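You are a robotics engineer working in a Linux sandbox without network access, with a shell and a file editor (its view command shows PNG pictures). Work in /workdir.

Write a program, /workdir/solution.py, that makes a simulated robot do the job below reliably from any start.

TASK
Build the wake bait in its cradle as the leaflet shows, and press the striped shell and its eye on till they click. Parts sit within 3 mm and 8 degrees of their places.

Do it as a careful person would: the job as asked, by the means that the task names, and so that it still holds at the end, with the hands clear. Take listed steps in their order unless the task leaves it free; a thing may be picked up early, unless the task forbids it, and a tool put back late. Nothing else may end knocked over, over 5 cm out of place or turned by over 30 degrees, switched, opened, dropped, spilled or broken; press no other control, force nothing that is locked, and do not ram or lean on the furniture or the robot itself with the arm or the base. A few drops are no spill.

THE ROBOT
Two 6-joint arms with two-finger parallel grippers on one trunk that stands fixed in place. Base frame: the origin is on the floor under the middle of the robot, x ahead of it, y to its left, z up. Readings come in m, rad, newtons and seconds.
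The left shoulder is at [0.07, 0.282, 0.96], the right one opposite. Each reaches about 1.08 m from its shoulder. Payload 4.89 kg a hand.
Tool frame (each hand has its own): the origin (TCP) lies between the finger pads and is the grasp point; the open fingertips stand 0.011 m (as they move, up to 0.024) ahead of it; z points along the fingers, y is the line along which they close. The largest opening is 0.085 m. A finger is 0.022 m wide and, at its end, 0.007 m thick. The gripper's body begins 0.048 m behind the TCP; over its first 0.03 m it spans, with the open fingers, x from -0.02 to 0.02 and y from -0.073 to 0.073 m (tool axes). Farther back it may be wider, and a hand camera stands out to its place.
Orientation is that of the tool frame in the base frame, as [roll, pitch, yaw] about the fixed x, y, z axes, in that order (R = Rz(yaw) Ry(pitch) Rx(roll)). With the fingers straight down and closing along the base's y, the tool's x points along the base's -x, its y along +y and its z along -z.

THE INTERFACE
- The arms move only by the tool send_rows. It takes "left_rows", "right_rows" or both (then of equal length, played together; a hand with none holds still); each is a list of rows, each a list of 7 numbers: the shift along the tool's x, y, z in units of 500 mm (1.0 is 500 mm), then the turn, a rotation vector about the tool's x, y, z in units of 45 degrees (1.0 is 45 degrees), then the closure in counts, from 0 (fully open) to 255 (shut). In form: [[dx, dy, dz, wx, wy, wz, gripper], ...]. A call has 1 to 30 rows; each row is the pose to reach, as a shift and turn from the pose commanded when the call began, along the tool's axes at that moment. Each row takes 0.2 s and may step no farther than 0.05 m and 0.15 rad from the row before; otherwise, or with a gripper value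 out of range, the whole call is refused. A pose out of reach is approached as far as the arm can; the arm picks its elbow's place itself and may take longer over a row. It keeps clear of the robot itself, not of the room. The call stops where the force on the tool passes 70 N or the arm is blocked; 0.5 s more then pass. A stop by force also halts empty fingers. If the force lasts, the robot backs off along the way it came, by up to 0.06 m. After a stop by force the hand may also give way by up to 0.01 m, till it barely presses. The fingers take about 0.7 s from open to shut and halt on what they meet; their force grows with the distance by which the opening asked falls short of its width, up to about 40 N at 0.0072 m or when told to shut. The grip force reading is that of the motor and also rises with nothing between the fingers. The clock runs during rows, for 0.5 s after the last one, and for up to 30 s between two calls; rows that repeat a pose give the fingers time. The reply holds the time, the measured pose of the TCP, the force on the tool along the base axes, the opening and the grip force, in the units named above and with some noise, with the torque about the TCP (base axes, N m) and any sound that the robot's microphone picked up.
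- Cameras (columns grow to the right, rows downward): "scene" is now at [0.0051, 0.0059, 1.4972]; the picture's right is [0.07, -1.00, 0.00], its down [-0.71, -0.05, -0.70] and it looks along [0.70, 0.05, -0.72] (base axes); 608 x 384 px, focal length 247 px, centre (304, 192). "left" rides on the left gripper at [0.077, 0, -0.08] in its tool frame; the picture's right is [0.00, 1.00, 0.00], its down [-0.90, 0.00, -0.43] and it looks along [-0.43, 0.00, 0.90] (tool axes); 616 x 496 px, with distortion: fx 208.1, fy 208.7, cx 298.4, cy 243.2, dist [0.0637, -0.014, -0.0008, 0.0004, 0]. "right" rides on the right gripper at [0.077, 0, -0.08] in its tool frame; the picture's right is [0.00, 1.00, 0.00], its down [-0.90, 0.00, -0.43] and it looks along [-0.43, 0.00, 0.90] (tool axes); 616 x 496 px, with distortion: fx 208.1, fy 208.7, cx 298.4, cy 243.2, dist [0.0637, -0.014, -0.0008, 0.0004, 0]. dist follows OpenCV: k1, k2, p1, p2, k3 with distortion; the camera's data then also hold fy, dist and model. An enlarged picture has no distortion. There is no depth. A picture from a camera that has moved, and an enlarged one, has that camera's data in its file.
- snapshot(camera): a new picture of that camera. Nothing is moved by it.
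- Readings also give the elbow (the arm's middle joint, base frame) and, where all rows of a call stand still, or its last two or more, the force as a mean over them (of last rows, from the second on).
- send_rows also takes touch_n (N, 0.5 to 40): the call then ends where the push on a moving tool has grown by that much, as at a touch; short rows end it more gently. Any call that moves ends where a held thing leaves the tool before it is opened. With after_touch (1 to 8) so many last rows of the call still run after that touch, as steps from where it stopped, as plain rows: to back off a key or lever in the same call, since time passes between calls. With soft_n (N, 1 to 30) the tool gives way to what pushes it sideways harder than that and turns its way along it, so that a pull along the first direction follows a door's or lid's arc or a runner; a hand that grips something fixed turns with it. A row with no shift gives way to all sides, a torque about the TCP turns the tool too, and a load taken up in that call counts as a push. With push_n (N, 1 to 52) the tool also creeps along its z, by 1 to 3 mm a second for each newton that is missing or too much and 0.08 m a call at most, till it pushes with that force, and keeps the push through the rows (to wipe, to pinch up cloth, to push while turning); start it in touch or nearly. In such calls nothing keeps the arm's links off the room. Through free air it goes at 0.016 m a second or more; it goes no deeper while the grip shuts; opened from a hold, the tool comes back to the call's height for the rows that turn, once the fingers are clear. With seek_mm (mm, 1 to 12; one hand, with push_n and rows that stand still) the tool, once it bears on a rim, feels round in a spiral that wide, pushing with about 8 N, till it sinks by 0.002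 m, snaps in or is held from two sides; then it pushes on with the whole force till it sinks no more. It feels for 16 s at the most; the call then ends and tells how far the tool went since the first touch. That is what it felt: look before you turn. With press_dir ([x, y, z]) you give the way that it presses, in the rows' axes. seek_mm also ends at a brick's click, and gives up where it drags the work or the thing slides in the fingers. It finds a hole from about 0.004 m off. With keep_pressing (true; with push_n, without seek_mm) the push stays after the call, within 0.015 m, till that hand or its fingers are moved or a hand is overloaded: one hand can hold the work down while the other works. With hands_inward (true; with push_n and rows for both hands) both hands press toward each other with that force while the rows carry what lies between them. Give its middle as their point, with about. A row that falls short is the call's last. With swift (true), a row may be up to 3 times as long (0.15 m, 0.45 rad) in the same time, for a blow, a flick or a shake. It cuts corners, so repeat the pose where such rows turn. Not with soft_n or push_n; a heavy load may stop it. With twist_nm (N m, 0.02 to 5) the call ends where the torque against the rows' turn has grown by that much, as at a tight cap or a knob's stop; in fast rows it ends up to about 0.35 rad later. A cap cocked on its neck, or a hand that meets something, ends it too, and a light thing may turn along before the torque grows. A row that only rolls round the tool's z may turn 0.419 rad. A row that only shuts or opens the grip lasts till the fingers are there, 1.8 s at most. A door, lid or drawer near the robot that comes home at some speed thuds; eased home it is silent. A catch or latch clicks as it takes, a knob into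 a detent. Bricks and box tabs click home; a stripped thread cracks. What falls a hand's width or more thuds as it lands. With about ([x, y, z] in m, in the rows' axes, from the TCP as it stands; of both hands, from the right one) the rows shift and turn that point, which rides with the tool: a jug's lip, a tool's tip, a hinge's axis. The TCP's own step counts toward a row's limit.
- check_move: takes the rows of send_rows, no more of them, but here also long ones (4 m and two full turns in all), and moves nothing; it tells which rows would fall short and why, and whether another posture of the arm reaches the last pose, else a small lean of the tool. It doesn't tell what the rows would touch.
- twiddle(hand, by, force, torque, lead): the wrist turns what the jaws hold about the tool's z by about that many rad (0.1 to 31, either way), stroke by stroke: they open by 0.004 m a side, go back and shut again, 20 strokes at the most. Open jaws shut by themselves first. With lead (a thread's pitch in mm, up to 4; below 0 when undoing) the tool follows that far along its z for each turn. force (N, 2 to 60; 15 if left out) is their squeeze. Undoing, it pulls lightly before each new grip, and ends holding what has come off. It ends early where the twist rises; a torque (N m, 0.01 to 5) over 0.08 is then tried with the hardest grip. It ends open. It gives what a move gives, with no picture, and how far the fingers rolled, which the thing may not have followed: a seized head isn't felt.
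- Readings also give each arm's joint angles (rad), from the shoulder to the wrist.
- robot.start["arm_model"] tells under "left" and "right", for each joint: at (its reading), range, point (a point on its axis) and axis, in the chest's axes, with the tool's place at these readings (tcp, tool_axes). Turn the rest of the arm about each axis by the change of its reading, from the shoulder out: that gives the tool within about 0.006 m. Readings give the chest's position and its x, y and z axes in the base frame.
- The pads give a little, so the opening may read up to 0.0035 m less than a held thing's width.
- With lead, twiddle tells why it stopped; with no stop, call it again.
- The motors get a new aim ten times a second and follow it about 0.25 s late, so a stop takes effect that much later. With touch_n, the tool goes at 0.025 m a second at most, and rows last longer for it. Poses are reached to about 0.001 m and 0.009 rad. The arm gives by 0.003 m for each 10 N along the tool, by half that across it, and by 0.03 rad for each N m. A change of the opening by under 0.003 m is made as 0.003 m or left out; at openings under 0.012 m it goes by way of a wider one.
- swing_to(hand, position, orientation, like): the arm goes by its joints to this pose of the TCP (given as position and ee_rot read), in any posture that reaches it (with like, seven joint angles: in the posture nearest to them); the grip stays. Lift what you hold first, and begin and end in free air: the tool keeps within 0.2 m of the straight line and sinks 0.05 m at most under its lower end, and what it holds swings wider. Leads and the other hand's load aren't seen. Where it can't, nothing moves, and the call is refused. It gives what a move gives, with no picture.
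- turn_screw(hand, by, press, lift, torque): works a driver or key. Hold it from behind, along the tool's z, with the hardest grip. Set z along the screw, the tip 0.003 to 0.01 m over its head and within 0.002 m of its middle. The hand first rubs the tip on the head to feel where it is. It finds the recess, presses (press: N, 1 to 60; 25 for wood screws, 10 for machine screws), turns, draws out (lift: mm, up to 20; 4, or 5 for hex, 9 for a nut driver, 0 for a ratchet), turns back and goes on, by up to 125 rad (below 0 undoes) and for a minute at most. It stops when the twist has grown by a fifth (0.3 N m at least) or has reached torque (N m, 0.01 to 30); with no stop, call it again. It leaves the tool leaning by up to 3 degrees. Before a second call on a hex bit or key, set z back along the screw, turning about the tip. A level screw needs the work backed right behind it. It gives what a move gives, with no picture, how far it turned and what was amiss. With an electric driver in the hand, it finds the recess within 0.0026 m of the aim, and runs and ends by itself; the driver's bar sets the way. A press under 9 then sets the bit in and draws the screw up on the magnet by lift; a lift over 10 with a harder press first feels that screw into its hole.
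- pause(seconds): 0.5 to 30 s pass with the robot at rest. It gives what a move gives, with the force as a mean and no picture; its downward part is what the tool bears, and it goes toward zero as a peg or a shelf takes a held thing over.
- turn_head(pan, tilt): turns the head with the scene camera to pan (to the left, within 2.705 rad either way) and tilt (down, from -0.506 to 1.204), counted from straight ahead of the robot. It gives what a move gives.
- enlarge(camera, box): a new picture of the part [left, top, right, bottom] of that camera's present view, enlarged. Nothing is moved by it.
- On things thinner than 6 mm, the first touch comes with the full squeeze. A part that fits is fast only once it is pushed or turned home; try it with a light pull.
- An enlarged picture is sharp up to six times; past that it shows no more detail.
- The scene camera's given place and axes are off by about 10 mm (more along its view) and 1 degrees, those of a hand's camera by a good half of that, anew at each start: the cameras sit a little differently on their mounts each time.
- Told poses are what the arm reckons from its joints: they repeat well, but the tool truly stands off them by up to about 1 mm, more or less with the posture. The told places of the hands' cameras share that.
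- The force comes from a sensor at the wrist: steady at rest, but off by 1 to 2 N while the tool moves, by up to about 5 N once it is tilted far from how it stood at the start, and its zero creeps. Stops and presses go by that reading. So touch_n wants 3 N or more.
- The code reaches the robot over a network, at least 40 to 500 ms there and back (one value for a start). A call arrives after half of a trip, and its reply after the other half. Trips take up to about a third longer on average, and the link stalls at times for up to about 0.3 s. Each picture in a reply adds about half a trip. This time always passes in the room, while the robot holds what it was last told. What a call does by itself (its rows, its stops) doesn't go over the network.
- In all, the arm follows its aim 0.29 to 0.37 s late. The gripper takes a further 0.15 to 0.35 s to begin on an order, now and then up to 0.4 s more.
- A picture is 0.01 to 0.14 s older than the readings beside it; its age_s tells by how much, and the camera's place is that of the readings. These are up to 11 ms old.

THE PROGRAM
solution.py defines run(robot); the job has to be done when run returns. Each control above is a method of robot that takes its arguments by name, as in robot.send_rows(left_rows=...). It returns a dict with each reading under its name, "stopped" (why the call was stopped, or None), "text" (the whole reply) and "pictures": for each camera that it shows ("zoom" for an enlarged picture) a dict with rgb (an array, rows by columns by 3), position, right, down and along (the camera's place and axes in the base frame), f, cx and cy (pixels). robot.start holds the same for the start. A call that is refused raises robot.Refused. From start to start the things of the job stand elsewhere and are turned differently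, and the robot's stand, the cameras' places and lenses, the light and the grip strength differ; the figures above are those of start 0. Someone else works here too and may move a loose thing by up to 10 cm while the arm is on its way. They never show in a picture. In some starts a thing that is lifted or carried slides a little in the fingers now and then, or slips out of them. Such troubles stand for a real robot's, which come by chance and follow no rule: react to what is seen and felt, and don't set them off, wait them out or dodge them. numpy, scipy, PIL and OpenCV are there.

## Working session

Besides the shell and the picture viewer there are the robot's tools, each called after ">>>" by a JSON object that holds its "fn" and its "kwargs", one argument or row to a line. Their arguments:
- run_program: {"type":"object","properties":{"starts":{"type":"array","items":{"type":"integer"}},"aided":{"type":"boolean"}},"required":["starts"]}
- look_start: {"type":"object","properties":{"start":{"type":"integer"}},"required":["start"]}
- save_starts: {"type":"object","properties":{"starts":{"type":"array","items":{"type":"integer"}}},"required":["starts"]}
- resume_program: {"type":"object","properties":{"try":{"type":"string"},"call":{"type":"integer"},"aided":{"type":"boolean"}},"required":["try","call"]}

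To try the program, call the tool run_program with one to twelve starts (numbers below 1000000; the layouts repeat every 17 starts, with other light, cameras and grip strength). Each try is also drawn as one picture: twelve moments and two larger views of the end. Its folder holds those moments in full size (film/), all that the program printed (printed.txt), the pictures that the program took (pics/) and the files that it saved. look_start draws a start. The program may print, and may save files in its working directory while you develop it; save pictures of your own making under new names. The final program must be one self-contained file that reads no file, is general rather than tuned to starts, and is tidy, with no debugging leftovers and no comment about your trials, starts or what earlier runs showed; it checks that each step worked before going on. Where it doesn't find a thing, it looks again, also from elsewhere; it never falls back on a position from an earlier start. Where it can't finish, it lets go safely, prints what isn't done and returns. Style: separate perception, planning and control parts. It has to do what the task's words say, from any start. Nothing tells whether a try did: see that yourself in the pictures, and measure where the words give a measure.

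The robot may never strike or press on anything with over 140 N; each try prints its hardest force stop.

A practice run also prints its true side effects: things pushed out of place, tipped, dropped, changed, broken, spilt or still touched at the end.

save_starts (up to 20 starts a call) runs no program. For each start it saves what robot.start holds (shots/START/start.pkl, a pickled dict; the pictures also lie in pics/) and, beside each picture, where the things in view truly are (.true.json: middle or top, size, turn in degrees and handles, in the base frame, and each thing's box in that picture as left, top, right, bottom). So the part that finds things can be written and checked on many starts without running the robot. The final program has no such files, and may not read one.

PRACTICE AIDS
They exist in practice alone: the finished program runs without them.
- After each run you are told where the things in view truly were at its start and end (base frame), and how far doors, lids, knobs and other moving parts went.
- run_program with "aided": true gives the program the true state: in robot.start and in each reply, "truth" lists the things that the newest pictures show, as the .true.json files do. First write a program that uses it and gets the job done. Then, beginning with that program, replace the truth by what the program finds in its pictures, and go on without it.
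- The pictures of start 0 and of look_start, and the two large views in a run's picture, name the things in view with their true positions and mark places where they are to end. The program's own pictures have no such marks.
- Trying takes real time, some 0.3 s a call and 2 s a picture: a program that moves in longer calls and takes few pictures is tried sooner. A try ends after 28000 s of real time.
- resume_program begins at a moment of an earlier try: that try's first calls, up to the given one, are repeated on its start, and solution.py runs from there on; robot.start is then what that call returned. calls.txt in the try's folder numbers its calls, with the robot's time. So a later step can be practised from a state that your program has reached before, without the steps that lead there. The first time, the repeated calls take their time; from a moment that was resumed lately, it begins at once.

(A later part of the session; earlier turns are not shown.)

```bash
cd /workdir; cat src/10_head.py src/15_solid.py src/20_hand.py src/25_kit.py
```

```text
"""Build the wake bait in its cradle, in the order of the leaflet.

The file has five parts: geometry and the kit's measures, perception, planning, control, and the job.
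Lengths are in metres; a pose is a 4x4 matrix in the base frame unless its name says otherwise.
"""
import collections
import contextlib
import functools
import itertools
from dataclasses import dataclass, replace

import cv2
import numpy as np
from scipy import ndimage
from scipy.linalg import block_diag
from scipy.optimize import least_squares
from scipy.spatial import ConvexHull, cKDTree
from scipy.spatial.transform import Rotation

# ======================================================================================
# Geometry
# ======================================================================================

MM = 1e-3
X, Y, Z = np.eye(3)


class Trouble(Exception):
    """A step did not work."""


class Surprise(Trouble):
    """The bench is not as it was last seen."""


def unit(v):
    v = np.asarray(v, float)
    return v / np.maximum(np.linalg.norm(v, axis=-1, keepdims=True), 1e-12)


def pose(p=(0, 0, 0), rot=np.eye(3)):
    p, rot = np.asarray(p, float), np.asarray(rot, float)
    out = np.zeros(np.broadcast_shapes(p.shape[:-1], rot.shape[:-2]) + (4, 4))
    out[..., :3, :3], out[..., :3, 3], out[..., 3, 3] = rot, p, 1
    return out


def shift(x=0.0, y=0.0, z=0.0):
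    return pose([x, y, z])


def turn(axis, angle=1.0):
    vec = np.asarray(angle, float)[..., None] * np.asarray(axis, float)
    return pose(rot=Rotation.from_rotvec(vec.reshape(-1, 3)).as_matrix().reshape(vec.shape + (3,)))


def inv(t):
    return np.linalg.inv(t)


def place(t):
    return t[..., :3, 3]


def apply(t, points):
    return np.asarray(points) @ np.swapaxes(t[..., :3, :3], -1, -2) + (place(t) if t.ndim == 2 else place(t)[..., None, :])


def rotvec(t):
    return Rotation.from_matrix(t[..., :3, :3]).as_rotvec()


def heading(t):
    return np.arctan2(t[..., 1, 0], t[..., 0, 0])


def level(t):
    """The pose with its tilt taken out."""
    return pose(place(t), turn(Z, heading(t))[:3, :3])


def distance(a, b):
    return np.linalg.norm(place(a) - place(b), axis=-1)


def angle_between(a, b):
    return np.arccos(np.clip((unit(a) * unit(b)).sum(-1), -1, 1))


def swing(a, b):
    """The least turn that takes direction a to direction b."""
    return turn(unit(np.cross(a, b)), angle_between(a, b))


def nudged(t, step):
    """The pose shifted by step[:3] and turned about its own origin by step[3:], along the outer axes."""
    return pose(place(t) + step[:3], (turn(step[3:]) @ t)[:3, :3])


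def slanted(azimuth, angle):
    """The direction that lies at an angle from straight up, toward an azimuth."""
    return np.array([np.sin(angle) * np.cos(azimuth), np.sin(angle) * np.sin(azimuth), np.cos(angle)])


def wrap(angle):
    return (angle + np.pi) % (2 * np.pi) - np.pi


def circle(radius, centre=(0, 0, 0), n=40):
    a = np.arange(n) * 2 * np.pi / n
    return np.c_[radius * np.cos(a), radius * np.sin(a), 0 * a] + centre


def tilts(rings):
    """No turn, then rings of turns about level axes, each ring given as (angle, count)."""
    return turn(np.vstack([0 * X, *(circle(angle, n=count) for angle, count in rings)]))


def spins(count):
    return turn(Z, np.arange(count) * 2 * np.pi / count)


def pairs(first, second):
    """Every product of a pose from the first stack and one from the second."""
    return (first[:, None] @ second[None]).reshape(-1, 4, 4)


def lathe(profile, n=40):
    return np.vstack([circle(r * MM, (0, 0, z * MM), n) for r, z in profile])


def corners(xs, ys, zs):
    return np.array(list(itertools.product(xs, ys, zs)), float)


def trace(loop, step):
    """Evenly spaced points along a closed polygon, with their directions."""
    sides = np.roll(loop, -1, 0) - loop
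    ends = np.cumsum(np.linalg.norm(sides, axis=1))
    count = max(8, int(ends[-1] / step))
    s = (np.arange(count) + 0.5) * ends[-1] / count
    i = np.searchsorted(ends, s)
    along = unit(sides[i])
    return loop[i] + sides[i] - along * (ends[i] - s)[:, None], along


class Solid:
    """A convex body, given by its corner points."""

    def __init__(self, points):
        hull = ConvexHull(points)
        self.points = points[hull.vertices]
        self.planes = np.unique(hull.equations.round(6), axis=0)
        self.middle = self.points.mean(0)

    def silhouette(self, viewpoint):
        """The corner points on its outline, anticlockwise as seen from the viewpoint."""
        back = unit(viewpoint - self.middle)
        u = unit(np.cross(back, np.eye(3)[np.argmin(abs(back))]))
        rays = viewpoint - self.points
        flat = np.c_[rays @ u, rays @ np.cross(back, u)] / (rays @ back)[:, None]
        return self.points[cv2.convexHull(flat.astype(np.float32) * 1000, returnPoints=False)[:, 0]]

    def hides(self, points, viewpoint, margin=0.0):
        """Which points have this body, grown by the margin, between them and the viewpoint."""
        normals = self.planes[:, :3]
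        start = points @ normals.T + self.planes[:, 3] - margin
        rate = (viewpoint - points) @ normals.T
        crossing = -start / np.where(abs(rate) < 1e-12, 1e-12, rate)
        enter = np.where(rate < 0, crossing, 0).max(1).clip(0)
        leave = np.where(rate >= 0, crossing, 1).min(1)
        return enter < leave

    def roof(self, at, grid):
        """The cells under this body at a pose, and the height of its top over each."""
        rows, columns = np.nonzero(grid.footprint(apply(at, self.points)))
        planes = self.planes @ inv(at)
        planes = planes[planes[:, 2] > 0.05]
        flat = grid.corner + grid.cell * np.c_[columns, rows]
        return (rows, columns), (-(flat @ planes[:, :2].T + planes[:, 3]) / planes[:, 2]).min(1)


def box(xs, ys, zs):
    """A block from its bounds in millimetres."""
    return Solid(corners(xs, ys, zs) * MM)


class Grid:
    """Square cells over the bench. An image on it has x along its columns and y along its rows."""

    def __init__(self, centre, half, cell):
        self.corner, self.cell = np.asarray(centre[:2]) - half, cell
        self.size = tuple(int(n) + 1 for n in np.broadcast_to(2 * np.asarray(half) / cell, 2).round())

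    def cells(self, points):
        return (points[..., :2] - self.corner) / self.cell

    def index(self, points):
        cells = self.cells(points).round().astype(int).clip(0, np.array(self.size) - 1)
        return cells[..., 1], cells[..., 0]

    def point(self, column, row, height):
        return np.r_[self.corner + self.cell * np.array([column, row]), height]

    def around(self, mask):
        """The part of the grid that holds some cells; the whole grid if there are none."""
        column, row, *size = cv2.boundingRect(mask.astype(np.uint8))
        half = (np.array(size) - 1) * self.cell / 2
        return Grid(self.point(column, row, 0)[:2] + half, half, self.cell) if min(size) > 1 else self

    def disc(self, radius):
        n = np.arange(-int(radius / self.cell + 0.01), int(radius / self.cell + 0.01) + 1)
        return (np.hypot(n, n[:, None]) <= radius / self.cell + 0.3).astype(np.uint8)

    def footprint(self, points, margin=0.0):
        """The cells under the convex hull of some points."""
        mask = np.zeros(self.size[::-1], np.uint8)
        hull = cv2.convexHull(self.cells(points).astype(np.float32))
        cv2.fillConvexPoly(mask, (hull * 16).round().astype(np.int32), 1, shift=4)
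        return cv2.dilate(mask, self.disc(margin)) > 0


# ======================================================================================
# Measures of the hand
# ======================================================================================

FULL_OPENING = 85 * MM
TOUCH = 4       # the least force that the wrist tells for sure, in newtons
DOWN = pose(rot=np.diag([-1.0, 1.0, -1.0]))
SIGHT_LINE = np.linspace((20, 0, -5), (77, 0, -80), 7) * MM     # from between the pads to the camera
WRIST_BULGE = np.vstack([circle(0.06, n=12), circle(0.042, -0.042 * Z, 8), -0.06 * Z])


def tool_turn(yaw, lean=0.0):
    """Fingers down with the camera toward the robot, then leant (above 0 lifts the camera) and yawed."""
    return turn(Z, yaw) @ turn(Y, lean) @ DOWN


def tip_reach(opening):
    """How far the fingertips stand ahead of the tool's origin."""
    return np.sqrt(0.057 ** 2 - (opening / 2 - 0.006) ** 2) - 0.0327


def hand_blocks(opening, swept_to=None):
    """Bounds in millimetres of the blocks that enclose the hand; the pads may sweep to a smaller opening."""
    gap, tip = opening / 2 / MM, tip_reach(opening) / MM
    inner = gap if swept_to is None else swept_to / 2 / MM
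    far = max(tip, tip_reach(2 * inner * MM) / MM)
    blocks = [((-20, 20), (-62, 62), (-100, -46)), ((-56, 38), (-38, 38), (-125, -82)),
              ((-40, 40), (-40, 40), (-190, -125)), ((60, 100), (-20, 20), (-120, -80))]
    for s in (1, -1):
        blocks += [((-11, 11), (s * inner, s * (gap + 7.5)), (tip - 38, far)),
                   ((-7, 7), (s * (gap + 7), s * (gap + 13.5)), (tip - 38, tip - 6)),
                   ((-15, 15), (s * gap, s * (gap + 31)), (tip - 56, tip - 39)),
                   ((-20, 20), (s * gap, s * min(73, gap + 48)), (-80, tip - 56))]
    return blocks


def hand_solids(tool, opening):
    """The fingers and the palm as bodies that block a view."""
    return [(box(*bounds), tool) for bounds in hand_blocks(opening) if bounds[2][1] > -80]


@functools.lru_cache(maxsize=None)
def hand_points(opening_mm, sweep_mm=0):
    """Points all over the hand, and the berth that each needs because of their spacing."""
    points, berths = [], []
    for bounds in hand_blocks(opening_mm * MM, (opening_mm - sweep_mm) * MM):
        spacing, berth = (4, 0) if bounds[2][1] > -10 else (13, 5)
        lattice = corners(*(np.linspace(low, high, int(np.ceil(abs(high - low) / spacing)) + 1) for low, high in bounds))
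        points.append(lattice[np.any([np.isin(lattice[:, i], bounds[i]) for i in range(3)], 0)])
        berths += [berth] * len(points[-1])
    return np.vstack(points) * MM, np.array(berths) * MM


def fingertips(width, opening):
    """Points on the ends of the fingers, shut to a width and opened; for arrays of both."""
    width, opening = np.broadcast_arrays(width, opening)
    edges = [(width / 2, tip_reach(width)), (opening / 2 + 3.5 * MM, tip_reach(opening)),
             (opening / 2 + 7.5 * MM, tip_reach(opening)), (width / 2 + 7.5 * MM, tip_reach(width))]
    return np.stack([np.stack([0 * y + x * MM, side * y, z], -1) for y, z in edges for side in (1, -1) for x in (-11, 0, 11)], -2)


def behind_finger(across, ahead):
    """Whether a finger hides points from the camera; they are given from the middle of its tip, along the tool's x and z."""
    return across < 11 * MM - 0.63 * ahead


def hand_hulls(width, opening):
    """Lower and upper corners of four boxes that hold the hand: pads, body, wrist and camera."""
    tip, half = tip_reach(width) / MM, opening / 2 / MM + 13.5
    return MM * np.array([[(-11, -half, tip - 39), (11, half, tip)], [(-20, -73, -100), (20, 73, tip - 39)],
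                          [(-56, -40, -190), (40, 40, -82)], [(60, -20, -120), (100, 20, -80)]])


# ======================================================================================
# Measures of the kit
# ======================================================================================

@dataclass(eq=False)
class Shape:
    """What a camera can see of a thing: convex bodies, flat rims (loop, normal), and thin bright lines."""
    name: str
    tint: str
    solids: list
    rims: tuple = ()
    lines: tuple = ()
    outlined: int = 1      # how many of the solids show their silhouette

    def bodies(self):
        """The solids, and the lines given some thickness."""
        return self.solids + [Solid((line[:, None] + corners(*[(-1, 1)] * 3) * WIRE_RADIUS).reshape(-1, 3)) for line in self.lines]

    def bulk(self):
        """Points all over it."""
        step = max(1.5 * MM, self.size / 40)
        loops = [body.silhouette(axis) for body in self.bodies for axis in (X, Y, Z)]
        return np.vstack([trace(loop, step)[0] for loop in loops] + [loop for loop in loops if len(loop) < 9])

    def size(self):
        return np.ptp(np.vstack([body.points for body in self.bodies]), axis=0).max()


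def prism(profile, half_thickness):
    return Solid(np.array([(x, y, z) for y, z in profile for x in (-half_thickness, half_thickness)]) * MM)


def plug(radius):
    """Body and end faces of a chamfered cylinder 18 mm long."""
    body = Solid(lathe([(radius - 1, -9), (radius, -8), (radius, 8), (radius - 1, 9)]))
    return body, [(circle((radius - 1) * MM, s * 9 * MM * Z), s * Z) for s in (1, -1)]


def dome(side):
    """A shell's outer body, above (1) or below (-1) its flat face."""
    a = np.linspace(0, np.pi, 17)
    across, up = np.sign(np.cos(a)) * abs(np.cos(a)) ** 0.6, np.sin(a).clip(0) ** 0.6
    return Solid(np.vstack([np.c_[0 * a + x, w * across, side * h * up] for x, w, h in STATIONS]))


# A shell's frame lies in its flat face, x toward the tail, y toward the back. Stations: x, half width, height.
STATIONS = MM * np.array([(-95, 6, 5), (-91, 12, 9), (-82, 18, 12.5), (-65, 23, 15.5), (-40, 26, 17.3),
                          (-10, 26.5, 17.5), (20, 25, 16.8), (50, 21, 15), (75, 16.5, 12.5), (95, 12, 10)])
OUTLINE = np.vstack([STATIONS * [1, -1, 0], STATIONS[::-1] * [1, 1, 0]])
SHELL_DEPTH = STATIONS[:, 2].max()
HANGER_SEATS = [shift(x * MM, y * MM) @ turn(Z, np.radians(wire))
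                for x, y, wire in ((-78, 0, 180), (-46, -8.5, -90), (52, -4, -90), (78, 0, 0))]
SLUG_SEATS = [shift(x * MM, -8.5 * MM) for x in (-22, 2, 26)]
BALL_SEATS = [shift(x * MM, 10.5 * MM) for x in (-10, -34, 14)]
POCKETS = [circle(r * MM, place(seat)) for seats, r in ((HANGER_SEATS, 5.27), (SLUG_SEATS, 5.77), (BALL_SEATS, 7.56))
           for seat in seats]
PEGS = MM * np.array([(-87.5, 21.7, 0), (-87.5, -21.7, 0), (68, 23.2, 0), (68, -23.2, 0), (101, 0, 0)])
SOCKET = np.array([-64, 7, 15.5]) * MM
PLATE_HEIGHT, BOARD_HEIGHT = 16 * MM, 8.5 * MM
USUAL_HEIGHT = 0.76                                     # of a bench: a first guess for the head's camera
FIXTURE_HEIGHT, CLUTTER_HEIGHT, LEAFLET_HEIGHT = 15 * MM, 85 * MM, 320 * MM

POCKETED = Shape("pocketed shell", "white", [dome(-1)], [(loop, Z) for loop in (OUTLINE, *POCKETS)], outlined=0)
STRIPED = Shape("striped shell", "paint", [dome(1)], [(circle(r * MM, SOCKET), Z) for r in (2.8, 6.9)])
BOARD_EDGE = corners((-0.17, 0.17), (-0.28, 0.28), (0,))[[0, 2, 3, 1]]
BOARD = Shape("board", "board", [Solid(np.vstack([BOARD_EDGE, BOARD_EDGE - BOARD_HEIGHT * Z]))], [(BOARD_EDGE, Z)], outlined=0)
CRADLE = Shape("cradle", "blue", [box((-120, 120), (-60, 60), (-16, 0))]
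               + [Solid(lathe([(5, 0), (5, 13), (3, 15)], 16) + peg) for peg in PEGS], lines=(OUTLINE + 0.6 * MM * Z,), outlined=0)
PLATE = Shape("cradle", "blue", CRADLE.solids[:1], [(corners((-0.12, 0.12), (-0.06, 0.06), (0,))[[0, 2, 3, 1]], Z)], outlined=0)
EYE_SOCKET = Shape("socket", "paint", [Solid(lathe([(7, -1), (7, 0)]) + SOCKET)], STRIPED.rims, outlined=0)
SLUG = Shape("slug", "grey", [plug(5.5)[0]], plug(5.5)[1])
BARREL = Shape("hanger", "brass", [plug(5)[0]], plug(5)[1])
WIRE_RADIUS = 0.8 * MM
WIRE = (np.array([(5.5, 0, 0), (19.5, 0, 0)]) * MM, circle(4.1 * MM, 24 * MM * X))
BARE_WIRE = Shape("hanger", "brass", BARREL.solids, lines=WIRE, outlined=0)
HANGER = Shape("hanger", "brass", BARREL.solids, BARREL.rims, WIRE)
BALL = Shape("ball", "grey", [Solid(lathe([(7 * np.sin(a), 7 * np.cos(a)) for a in np.linspace(0.1, np.pi - 0.1, 19)], 32))])
EYE = Shape("eye", "red", [Solid(lathe([(7, -2.15), (7, 2.95), (5.8, 5.1), (3.65, 6.45)])), Solid(lathe([(2.4, -6.5), (2.4, -2.15)], 20))],
            [(circle(3.65 * MM, 6.45 * MM * Z), Z), (circle(2.4 * MM, -6.5 * MM * Z), -Z)], outlined=2)
LIP = Shape("lip", "lime", [prism([(y, s * z) for y, z in side for s in (1, -1)], 1.5)
                            for side in (((-24, 11.5), (-19, 17.5), (-9, 17.5), (6, 8)), ((6, 7.5), (22.7, 7.5), (24, 6.2)))],
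            outlined=2)
FLIPS = turn(X, [0, np.pi])
SYMMETRIES = {POCKETED: spins(1), STRIPED: spins(1), HANGER: FLIPS, SLUG: pairs(spins(24), FLIPS), EYE: spins(24),
              LIP: turn(Y, [0, np.pi]), BALL: pairs(tilts(((0.25, 8), (0.5, 12))), spins(24))}

SHELLS = (POCKETED, STRIPED)
AXES = {BALL: 0 * Z[None], SLUG: Z[None], EYE: Z[None]}     # the directions that count, for parts that are round
LEADING_POINTS = {shape: MM * np.array(points) for shape, points in (
    (POCKETED, [(-85, 0, 0), (70, 0, 0)]), (STRIPED, [(-75, 0, 0), (70, 0, 0)]), (HANGER, [(0, 0, -9), (12, 0, 0)]),
    (SLUG, [(0, 0, -9)]), (BALL, [(0, 0, 0)]), (LIP, [(0, 8, -7.5), (0, 24, -7.5)]), (EYE, [(0, 0, -6.5)]))}


def askew(shape, first, second):
    """The angle by which two poses of a shape differ, its symmetries left aside."""
    axes, turns = AXES.get(shape, np.eye(3)), (inv(first) @ second @ SYMMETRIES[shape])[:, :3, :3]
    return np.linalg.norm(axes @ turns - axes, axis=2).max(1).min()


@dataclass(eq=False)
class Step:
    """One part of the lure, with its seat in the frame of the pocketed shell."""
    name: str
    shape: Shape
    seat: np.ndarray
    entry: float                # height over its seat at which it meets what it goes into
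    sunk: float                 # height over its seat below which it is in
    drop: float = 0.0           # how far it may fall into its seat when let go
    floor: float = 0.0          # level in the shell's frame that the fingertips stay above
    push: float = TOUCH         # the force with which it is lowered into its seat
    crown: np.ndarray = None    # where it is pressed, in the shell's frame


STEPS = [
    Step("pocketed shell", POCKETED, shift(), 15 * MM, 3.5 * MM, floor=-SHELL_DEPTH),
    *(Step(f"{name} hanger", HANGER, seat, 9 * MM, 5 * MM, 3 * MM)
      for name, seat in zip(("nose", "front belly", "rear belly", "tail"), HANGER_SEATS)),
    *(Step(f"{name} slug", SLUG, seat, 9 * MM, 5 * MM, 3 * MM) for name, seat in zip(("front", "middle", "rear"), SLUG_SEATS)),
    *(Step(f"{name} ball", BALL, shift(z=0.7 * MM) @ seat, 7 * MM, 6 * MM, 4.5 * MM)
      for name, seat in zip(("middle", "front", "rear"), BALL_SEATS)),
    Step("diving lip", LIP, shift(-63 * MM, -31.5 * MM, MM), 6.5 * MM, 2.5 * MM, floor=-SHELL_DEPTH),
    Step("striped shell", STRIPED, shift(), 9 * MM, 4.5 * MM, push=10, crown=np.array([-10 * MM, 0, SHELL_DEPTH])),
    Step("eye", EYE, pose(SOCKET + 2.5 * MM * Z), 3 * MM, 1.2 * MM, floor=SOCKET[2] + 0.5 * MM, crown=SOCKET + 9 * MM * Z),
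]
LOWER_SHELL, UPPER_SHELL = (step for step in STEPS if step.shape in (POCKETED, STRIPED))
```

```bash
cd /workdir; cat src/30_view.py src/34_fit.py src/36_bench.py
```

```text
# ======================================================================================
# Perception: pictures
# ======================================================================================

def camera_pose(picture):
    axes = np.transpose([picture["right"], picture["down"], picture["along"]])
    return pose(picture["position"], Rotation.from_matrix(axes).as_matrix())


def ramp(value, zero, one):
    return np.clip((value - zero) / (one - zero), 0, 1)


def blur(image, sigma):
    return cv2.GaussianBlur(image, (0, 0), sigma)


def sample(image, pixels):
    """Image values between the pixels."""
    flat = np.ascontiguousarray(pixels.reshape(-1, pixels.shape[-2], 2), np.float32)
    values = cv2.remap(image, flat, None, cv2.INTER_LINEAR, borderMode=cv2.BORDER_REPLICATE)
    return values.reshape(pixels.shape[:-1] + image.shape[2:])


# Membership in a colour class, from red over green (a), green over blue (b) and brightness.
# All three are logarithmic and counted from the colour of the kit's board.
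TINTS = {
    "blue": lambda a, b, light: ramp(a + b, -0.18, -0.3) * ramp(b, -0.06, -0.14),
    "board": lambda a, b, light: ramp(b, 0.13, 0.07) * ramp(light, 0.55, 0.35) * ramp(a - b, -0.3, -0.2) * ramp(a, 0.2, 0.1),
    "red": lambda a, b, light: ramp(a - 0.5 * b, 0.3, 0.55) * ramp(b, 0.8, 0.5),
    "brass": lambda a, b, light: ramp(b - 1.2 * a, 0.22, 0.42) * ramp(a, 0.06, 0.16) * ramp(a, 0.58, 0.43),
    "wood": lambda a, b, light: ramp(a, 0.14, 0.22) * ramp(a, 0.7, 0.5) * ramp(b, 0.18, 0.28) * ramp(b - 1.2 * a, 0.42, 0.22),
    "lime": lambda a, b, light: ramp(b - 1.5 * a, 0.16, 0.27) * ramp(a, -0.2, -0.1) * ramp(a, 0.2, 0.12) * ramp(b, 0.8, 0.6),
    "paint": lambda a, b, light: ramp(b, 0.45, 0.7),
    "white": lambda a, b, light: ramp(light, 0.3, 0.55) * ramp(np.hypot(a - 0.07, b - 0.12), 0.22, 0.14),
    "grey": lambda a, b, light: ramp(np.hypot(a - 0.05, b - 0.07), 0.33, 0.2) * ramp(light, 0.8, 0.55),
}


class View:
    """A picture without distortion, with the pose of its camera and the images derived from it."""

    def __init__(self, picture, lens=None, blockers=()):
        self.rgb, self.f = picture["rgb"], picture["f"]
        self.centre = np.array([picture["cx"], picture["cy"]]) - 0.5
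        self.told, self.lens, self.blockers = camera_pose(picture), lens, list(blockers)
        self.tints = {}

    @property
    def camera(self):
        return self.told @ self.lens.correction if self.lens else self.told

    @property
    def origin(self):
        return place(self.camera)

    def project(self, points):
        local = (points - self.origin) @ self.camera[:3, :3]
        return self.f * local[..., :2] / np.maximum(local[..., 2:], 1e-3) + self.centre

    def pixel_size(self, point):
        return max((point - self.origin) @ self.camera[:3, 2], 0.01) / self.f

    def inside(self, pixels, border=2):
        return ((pixels >= border) & (pixels < np.array(self.rgb.shape[1::-1]) - 1 - border)).all(-1)

    def sees(self, points):
        pixels = self.project(points)
        return self.inside(pixels) & (sample(self.open, pixels[None])[0] > 0.5)

    def open(self):
        """1 where the camera's own hand is not in the way, else not a number."""
        mask = np.ones(self.rgb.shape[:2], np.float32)
        for solid, where in self.blockers:
            cv2.fillConvexPoly(mask, cv2.convexHull(self.project(apply(where, solid.points)).astype(np.int32)), 0)
        return np.where(cv2.erode(mask, np.ones((9, 9))) > 0, mask, np.nan)

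    def soft(self):
        return blur(self.rgb.astype(np.float32), 0.8)

    def colour(self):
        """Red over green, green over blue, and brightness, counted from the board's."""
        red, green, blue = cv2.split(np.log(self.soft + 10) - (self.lens.board_colour if self.lens else 0))
        return red - green, green - blue, green

    def tint(self, name):
        if name not in self.tints:
            self.tints = {name: TINTS[name](*self.colour()).astype(np.float32)}
        return self.tints[name]

    def overhead(self, image, grid, height):
        """An image of this view laid onto a level grid; not a number where the view does not reach."""
        to_camera = self.camera[:3, :3].T @ np.c_[grid.cell * X, grid.cell * Y, grid.point(0, 0, height) - self.origin]
        to_pixels = np.array([[self.f, 0, self.centre[0]], [0, self.f, self.centre[1]], [0, 0, 1]])
        return cv2.warpPerspective((image.T * self.open.T).T, to_pixels @ to_camera, grid.size,
                                   flags=cv2.WARP_INVERSE_MAP | cv2.INTER_LINEAR, borderValue=[np.nan] * 3)


class HandCamera:
    """A hand's camera: its optics, its told mount, and the corrections found for its mount and colours."""

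    def __init__(self, picture, tool):
        self.optics = {key: picture[key] for key in ("f", "fy", "cx", "cy", "dist")}
        self.size = np.array(picture["rgb"].shape[1::-1])
        self.told_mount = inv(tool) @ camera_pose(picture)
        self.correction = np.eye(4)
        self.board_colour = np.zeros(3, np.float32)

    @property
    def mount(self):
        return self.told_mount @ self.correction

    def frame(self, tool, target, span):
        """The box of the raw picture that shows the given width around a point."""
        local = apply(inv(tool @ self.mount), target)
        flat = local[:2] / local[2]
        square, optics = flat @ flat, self.optics
        bend = 1 + optics["dist"][0] * square + optics["dist"][1] * square ** 2
        middle = flat * bend * [optics["f"], optics["fy"]] + [optics["cx"], optics["cy"]]
        half = self.size / 2 * np.clip(span * optics["f"] / local[2] / self.size[0], 1 / 6.1, 0.9)
        middle = np.clip(middle, half, self.size - half)
        return [int(round(v)) for v in (*(middle - half), *(middle + half))]


# ======================================================================================
# Perception: fitting shapes to edges
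# ======================================================================================

@dataclass
class Marks:
    """Points on a thing's visible edges and lines in one view, with the edge's direction and the picture's direction across it."""
    points: np.ndarray
    along: np.ndarray
    across: np.ndarray
    kind: np.ndarray


SILHOUETTE, RIM, LINE = range(3)
POSTURE_ERROR = 0.7 * MM
ENOUGH_MARKS = 25


def marks(shape, at, view, step, blockers=()):
    viewpoint = apply(inv(at), view.origin)
    loops = [(solid.silhouette(viewpoint), SILHOUETTE, solid) for solid in shape.solids[:shape.outlined]]
    loops += [(loop, RIM, None) for loop, normal in shape.rims if unit(viewpoint - loop.mean(0)) @ normal > 0.15]
    loops += [(loop, LINE, None) for loop in shape.lines]
    pieces = []
    for loop, kind, owner in loops:
        points, along = trace(loop, step)
        seen = np.ones(len(points), bool)
        for solid in shape.solids:
            if solid is not owner:
                seen &= ~solid.hides(points, viewpoint, 0.2 * MM if kind == SILHOUETTE else -0.2 * MM)
        pieces.append(np.c_[points, along, np.full(len(points), kind)][seen])
    table = np.vstack(pieces)
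    points = apply(at, table[:, :3])
    pixels = view.project(points)
    along = unit(view.project(apply(at, table[:, :3] + 1e-4 * table[:, 3:6])) - pixels)
    seen = view.inside(pixels)
    for solid, where in (*view.blockers, *blockers):
        back = inv(where)
        seen &= ~solid.hides(apply(back, points), apply(back, view.origin), 0.6 * MM)
    return Marks(table[seen, :3], table[seen, 3:6], np.c_[-along[:, 1], along[:, 0]][seen], table[seen, 6].astype(int))


def probe(view, found, at, reach, tint=None, slip=0):
    """Search across each mark for its edge or line: where that lies in the picture, and how sure it is (0 to 1).

    From afar a line is a bright ridge; from close by it is a pair of edges.
    """
    size = view.pixel_size(place(at))
    pixels = view.project(apply(at, found.points)) + slip / size
    reach = max(reach / size, 1.5)
    pitch, width = max(0.5, reach / 16), max(0.9, 0.6 * MM / size)
    offsets = np.arange(-np.ceil((reach + 3 * width) / pitch), np.ceil((reach + 3 * width) / pitch) + 1) * pitch
    comb = pixels[:, None] + offsets[:, None] * found.across[:, None]
    beside = found.across[:, None, ::-1] * [1.5, -1.5]
    profile = (sample(view.soft, comb + beside) + sample(view.soft, comb - beside)) / 2
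    level = 30 + ndimage.gaussian_filter1d(profile.mean(2), 3 / pitch, axis=1)
    slope = ndimage.gaussian_filter1d(profile, max(0.8 / pitch, 1), axis=1, order=1)
    response = np.linalg.norm(slope, axis=2) / min(pitch, 0.8) / level
    if tint:
        inner = sample(view.tint(tint), comb - max(2.0, 0.5 * MM / size) * found.across[:, None])
        response *= np.where((found.kind == SILHOUETTE)[:, None], 0.1 + 0.9 * inner, 1)
    if size < WIRE_RADIUS / 3.2:
        half = round(WIRE_RADIUS / size / pitch)
        line = np.sqrt(np.roll(response, half, 1) * np.roll(response, -half, 1))
    else:
        line = -2 * ndimage.gaussian_filter1d(profile.mean(2), width / pitch, axis=1, order=2) * (width / pitch) ** 2 / level
    response = np.where((found.kind == LINE)[:, None], line.clip(0), response)
    peaks = (response >= np.roll(response, 1, 1)) & (response >= np.roll(response, -1, 1)) & (abs(offsets) <= reach)
    best = (np.sqrt(response) * peaks * np.exp(-0.5 * (offsets / reach) ** 2)).argmax(1).clip(1, len(offsets) - 2)
    rows = np.arange(len(best))
    before, peak, after = (response[rows, best + i] for i in (-1, 0, 1))
    offset = offsets[best] + pitch * np.clip(0.5 * (before - after) / np.minimum(before - 2 * peak + after, -1e-9), -1, 1)
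    sure = ramp(peak, 0.012, 0.05) * peaks[rows, best]
    return pixels + offset[:, None] * found.across, sure


def glint(view, point):
    """How far a small bright spot stands out near a point (0 to 1). It tells a steel ball from an empty pocket."""
    n = np.arange(-20, 21) * 0.35 * MM
    patch = sample(view.soft, view.project(point) + np.stack(np.meshgrid(n, n), -1) / view.pixel_size(point))
    disc = cv2.getStructuringElement(cv2.MORPH_ELLIPSE, (17, 17))
    peaks = cv2.morphologyEx(blur(np.log(patch.mean(2) + 10), 1), cv2.MORPH_TOPHAT, disc)
    return ramp(peaks[np.hypot(n, n[:, None]) < 4.5 * MM].max(), 0.15, 0.4)


@dataclass(eq=False)
class Fit:
    """A thing's fitted pose, the share of its marks that the pictures bear out, and its score in a search."""
    shape: Shape
    pose: np.ndarray
    support: float
    likeness: float = 0.0

    @property
    def promise(self):
        return self.likeness * self.support


def fit(shape, at, views, reaches, slack, blockers=(), frame=np.eye(4)):
    """Fit a shape's pose to the edges in some views, which may each be a little off against the others.

    The search narrows through the reaches (mm). Slack tells how far the guess may be off,
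    along (mm) and about (degrees) the axes of the frame.
    """
    guess, axes, slips = at, np.kron(np.eye(2), frame[:3, :3].T), np.zeros((len(views), 2))
    stiffness = block_diag(axes.T @ np.diag(1 / np.r_[np.array(slack[:3]) * MM, np.radians(slack[3:])] ** 2) @ axes,
                           np.eye(slips.size) / (POSTURE_ERROR if len(views) > 1 else 1e-6) ** 2)
    step = float(np.clip(np.ptp(shape.solids[0].points) / 70, 0.7 * MM, 1.6 * MM))
    votes = []
    for reach in np.array(reaches) * MM:
        tint = shape.tint if reach > 2.5 * MM else None
        clues = [(i, view, marks(shape, at, view, step, blockers)) for i, view in enumerate(views)]
        clues = [(i, view, found, *probe(view, found, at, reach, tint, slips[i])) for i, view, found in clues if len(found.points) >= 10]
        if not clues:
            return Fit(shape, at, 0.0)
        for narrowing in (1, 0.7, 0.5, 0.3):
            matrix, votes = stiffness.copy(), []
            pull = stiffness @ np.r_[place(guess) - place(at), rotvec(guess @ inv(at)), -slips.ravel()]
            for i, view, found, edges, sure in clues:
                points, size = apply(at, found.points), view.pixel_size(place(at))
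                pixels = view.project(points)
                miss = (((edges - pixels) * size - slips[i]) * found.across).sum(1)
                rate = np.stack([((view.project(points + 1e-5 * axis) - pixels) * found.across).sum(1)
                                 for axis in (X, Y, Z)], 1) * size / 1e-5
                rate = np.c_[rate, np.cross(points - place(at), rate), np.kron(np.eye(len(views))[i], found.across)]
                scale = max(reach * narrowing / 2, 0.6 * size, 0.08 * MM)
                weight = sure / (1 + (miss / scale) ** 2) ** 2 / (3 * scale) ** 2
                matrix += rate.T @ (rate * weight[:, None])
                pull += rate.T @ (miss * weight)
                votes.append(sure * (abs(miss) < max(1.2 * size, 0.3 * MM)))
            change = np.linalg.solve(matrix, pull)
            at, slips = nudged(at, change[:6]), slips + change[6:].reshape(-1, 2)
    shine = np.median([glint(view, place(at)) for _, view, *_ in clues]) if shape is BALL else 1
    votes = np.concatenate(votes)
    return Fit(shape, at, float(votes.sum() / max(len(votes), ENOUGH_MARKS) * shine))


def refit(shape, at, *arguments, **options):
    """Fit a part near its last pose. A hanger's barrel and its empty groove fit without the wire, so that is also tried beside."""
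    turns = turn(Z, (0, -0.2, 0.2, -0.4, 0.4) if shape is HANGER else (0,))
    fits = [fit(shape, at @ each, *arguments, **options) for each in turns]
    return max(fits, key=lambda each: each.support + 0.05 * (each is fits[0]))


def sighting(view, cradle):
    """The cradle's marks in a view, with the places in the picture where they were found."""
    found = marks(CRADLE, cradle, view, 2 * MM)
    edges, sure = probe(view, found, cradle, 0.8 * MM)
    return view, found.points[sure > 0.5], found.across[sure > 0.5], edges[sure > 0.5]


def calibrate(sightings, guess):
    """Correct the hand cameras' mounts so that all sightings agree on a level cradle.

    Each view may be a little off, as the arm is. Returns the cradle's pose and how far the worst view is off.
    """
    lenses = list(dict.fromkeys(view.lens for view, *_ in sightings))

    def split(change):
        steps, slips = np.split(change[4:], [6 * len(lenses)])
        return nudged(guess, np.r_[change[:3], 0, 0, change[3]]), steps.reshape(-1, 6), slips.reshape(-1, 3)

    def misses(change):
        at, steps, slips = split(change)
        for lens, step in zip(lenses, steps):
            lens.correction = nudged(np.eye(4), step)
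        out = [((view.project(apply(at, points) + slip) - edges) * across).sum(1) * view.pixel_size(place(at)) / (0.3 * MM)
               for (view, points, across, edges), slip in zip(sightings, slips)]
        return np.concatenate(out + [steps.ravel() / 0.015, slips.ravel() / POSTURE_ERROR])

    cradle, _, slips = split(least_squares(misses, np.zeros(4 + 6 * len(lenses) + 3 * len(sightings)), x_scale=MM).x)
    return cradle, np.linalg.norm(slips, axis=1).max()


# ======================================================================================
# Perception: the bench and the large things on it
# ======================================================================================

def consensus(layers, least=1):
    """The mean of overhead images where at least so many views reach, else 0."""
    count = total = 0
    for layer in layers:
        reached = np.isfinite(layer)
        count, total = count + reached.astype(np.uint8), total + np.where(reached, layer, 0)
    return np.where(count >= least, total / np.maximum(count, 1), 0).astype(np.float32)


def morphed(mask, operation, disc):
    return cv2.morphologyEx(mask.astype(np.uint8), operation, disc) > 0


def find_large(shape, views, grid, height, slack, allowed=True):
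    """Fit the board, the cradle or a shell where its outline best holds its colour; the slack is that of its height."""
    colour = consensus([view.overhead(view.tint(shape.tint), grid, height) for view in views])
    body = shape.solids[0].points
    stencil, turns, scores = Grid((0, 0), (np.ptp(body) // grid.cell // 1.5 + 6) * grid.cell, grid.cell), spins(90)[:45], []
    for at in turns:
        inside, grown = (stencil.footprint(apply(at, body), margin) for margin in (0, 15 * MM))
        kernel = inside / inside.sum() - 0.7 * (grown & ~inside) / (grown & ~inside).sum()
        scores.append(cv2.filter2D(colour, -1, kernel, borderType=cv2.BORDER_CONSTANT) * allowed)
    i, row, column = np.unravel_index(np.argmax(scores), np.shape(scores))
    guess = pose(grid.point(column, row, height)) @ turns[i]
    reaches = [reach for reach in (12, 6, 3, 1.5, 0.8) if reach * MM > 0.8 * views[0].pixel_size(place(guess))]
    fits = [fit(shape, guess @ flip, views, reaches, (20, 20, slack, slack / 4, slack / 4, 10)) for flip in spins(2)]
    return max(fits, key=lambda each: each.support)


def median_colour(views, points):
    """The logarithmic colour that most of the points show."""
    colours = np.vstack([sample(view.soft, view.project(points)[None])[0][view.sees(points)] for view in views])
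    return np.log(np.median(colours, 0) + 10)


def stands(views, grid, board):
    """The cells on which the wooden stands are; the lip counts with the stand that it hides."""
    layers = [consensus((view.overhead(view.tint("wood") + view.tint("lime"), grid, board[2, 3] + height) for view in views), 2)
              for height in (0.5 * FIXTURE_HEIGHT, 0.9 * FIXTURE_HEIGHT)]
    mask = morphed((np.max(layers, 0) > 0.65) & grid.footprint(apply(board, BOARD_EDGE)), cv2.MORPH_OPEN, grid.disc(2 * MM))
    return morphed(mask, cv2.MORPH_CLOSE, grid.disc(3 * MM))


def bare_table(views, grid, board):
    """The cells where the views show the same green as right around the board."""
    rim = trace(apply(board, BOARD_EDGE + np.sign(BOARD_EDGE) * 15 * MM), 5 * MM)[0] - BOARD_HEIGHT * Z
    layers = []
    for view in views:
        a, b, light = view.colour()
        colour, seen = blur(np.dstack([(b - a) / 2, light]), 2.5), view.sees(rim)
        if seen.sum() > 20:
            green, light = cv2.split(colour - np.median(sample(colour, view.project(rim[seen])[None])[0], 0))
            layers.append(view.overhead(ramp(abs(green), 0.026, 0.018) * ramp(light, -0.6, -0.4), grid, rim[0, 2]))
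    return consensus(layers) > 0.4


def clutter(free, grid):
    """The cells of the large things that stand on the table, from those that are seen to be free."""
    free = morphed(free, cv2.MORPH_OPEN, grid.disc(4 * MM))
    front = np.argmax(free.mean(0) > 0.3)
    taken = ~free & (np.arange(free.shape[1]) > front)
    return morphed(morphed(taken, cv2.MORPH_OPEN, grid.disc(18 * MM)), cv2.MORPH_DILATE, grid.disc(2 * MM))
```

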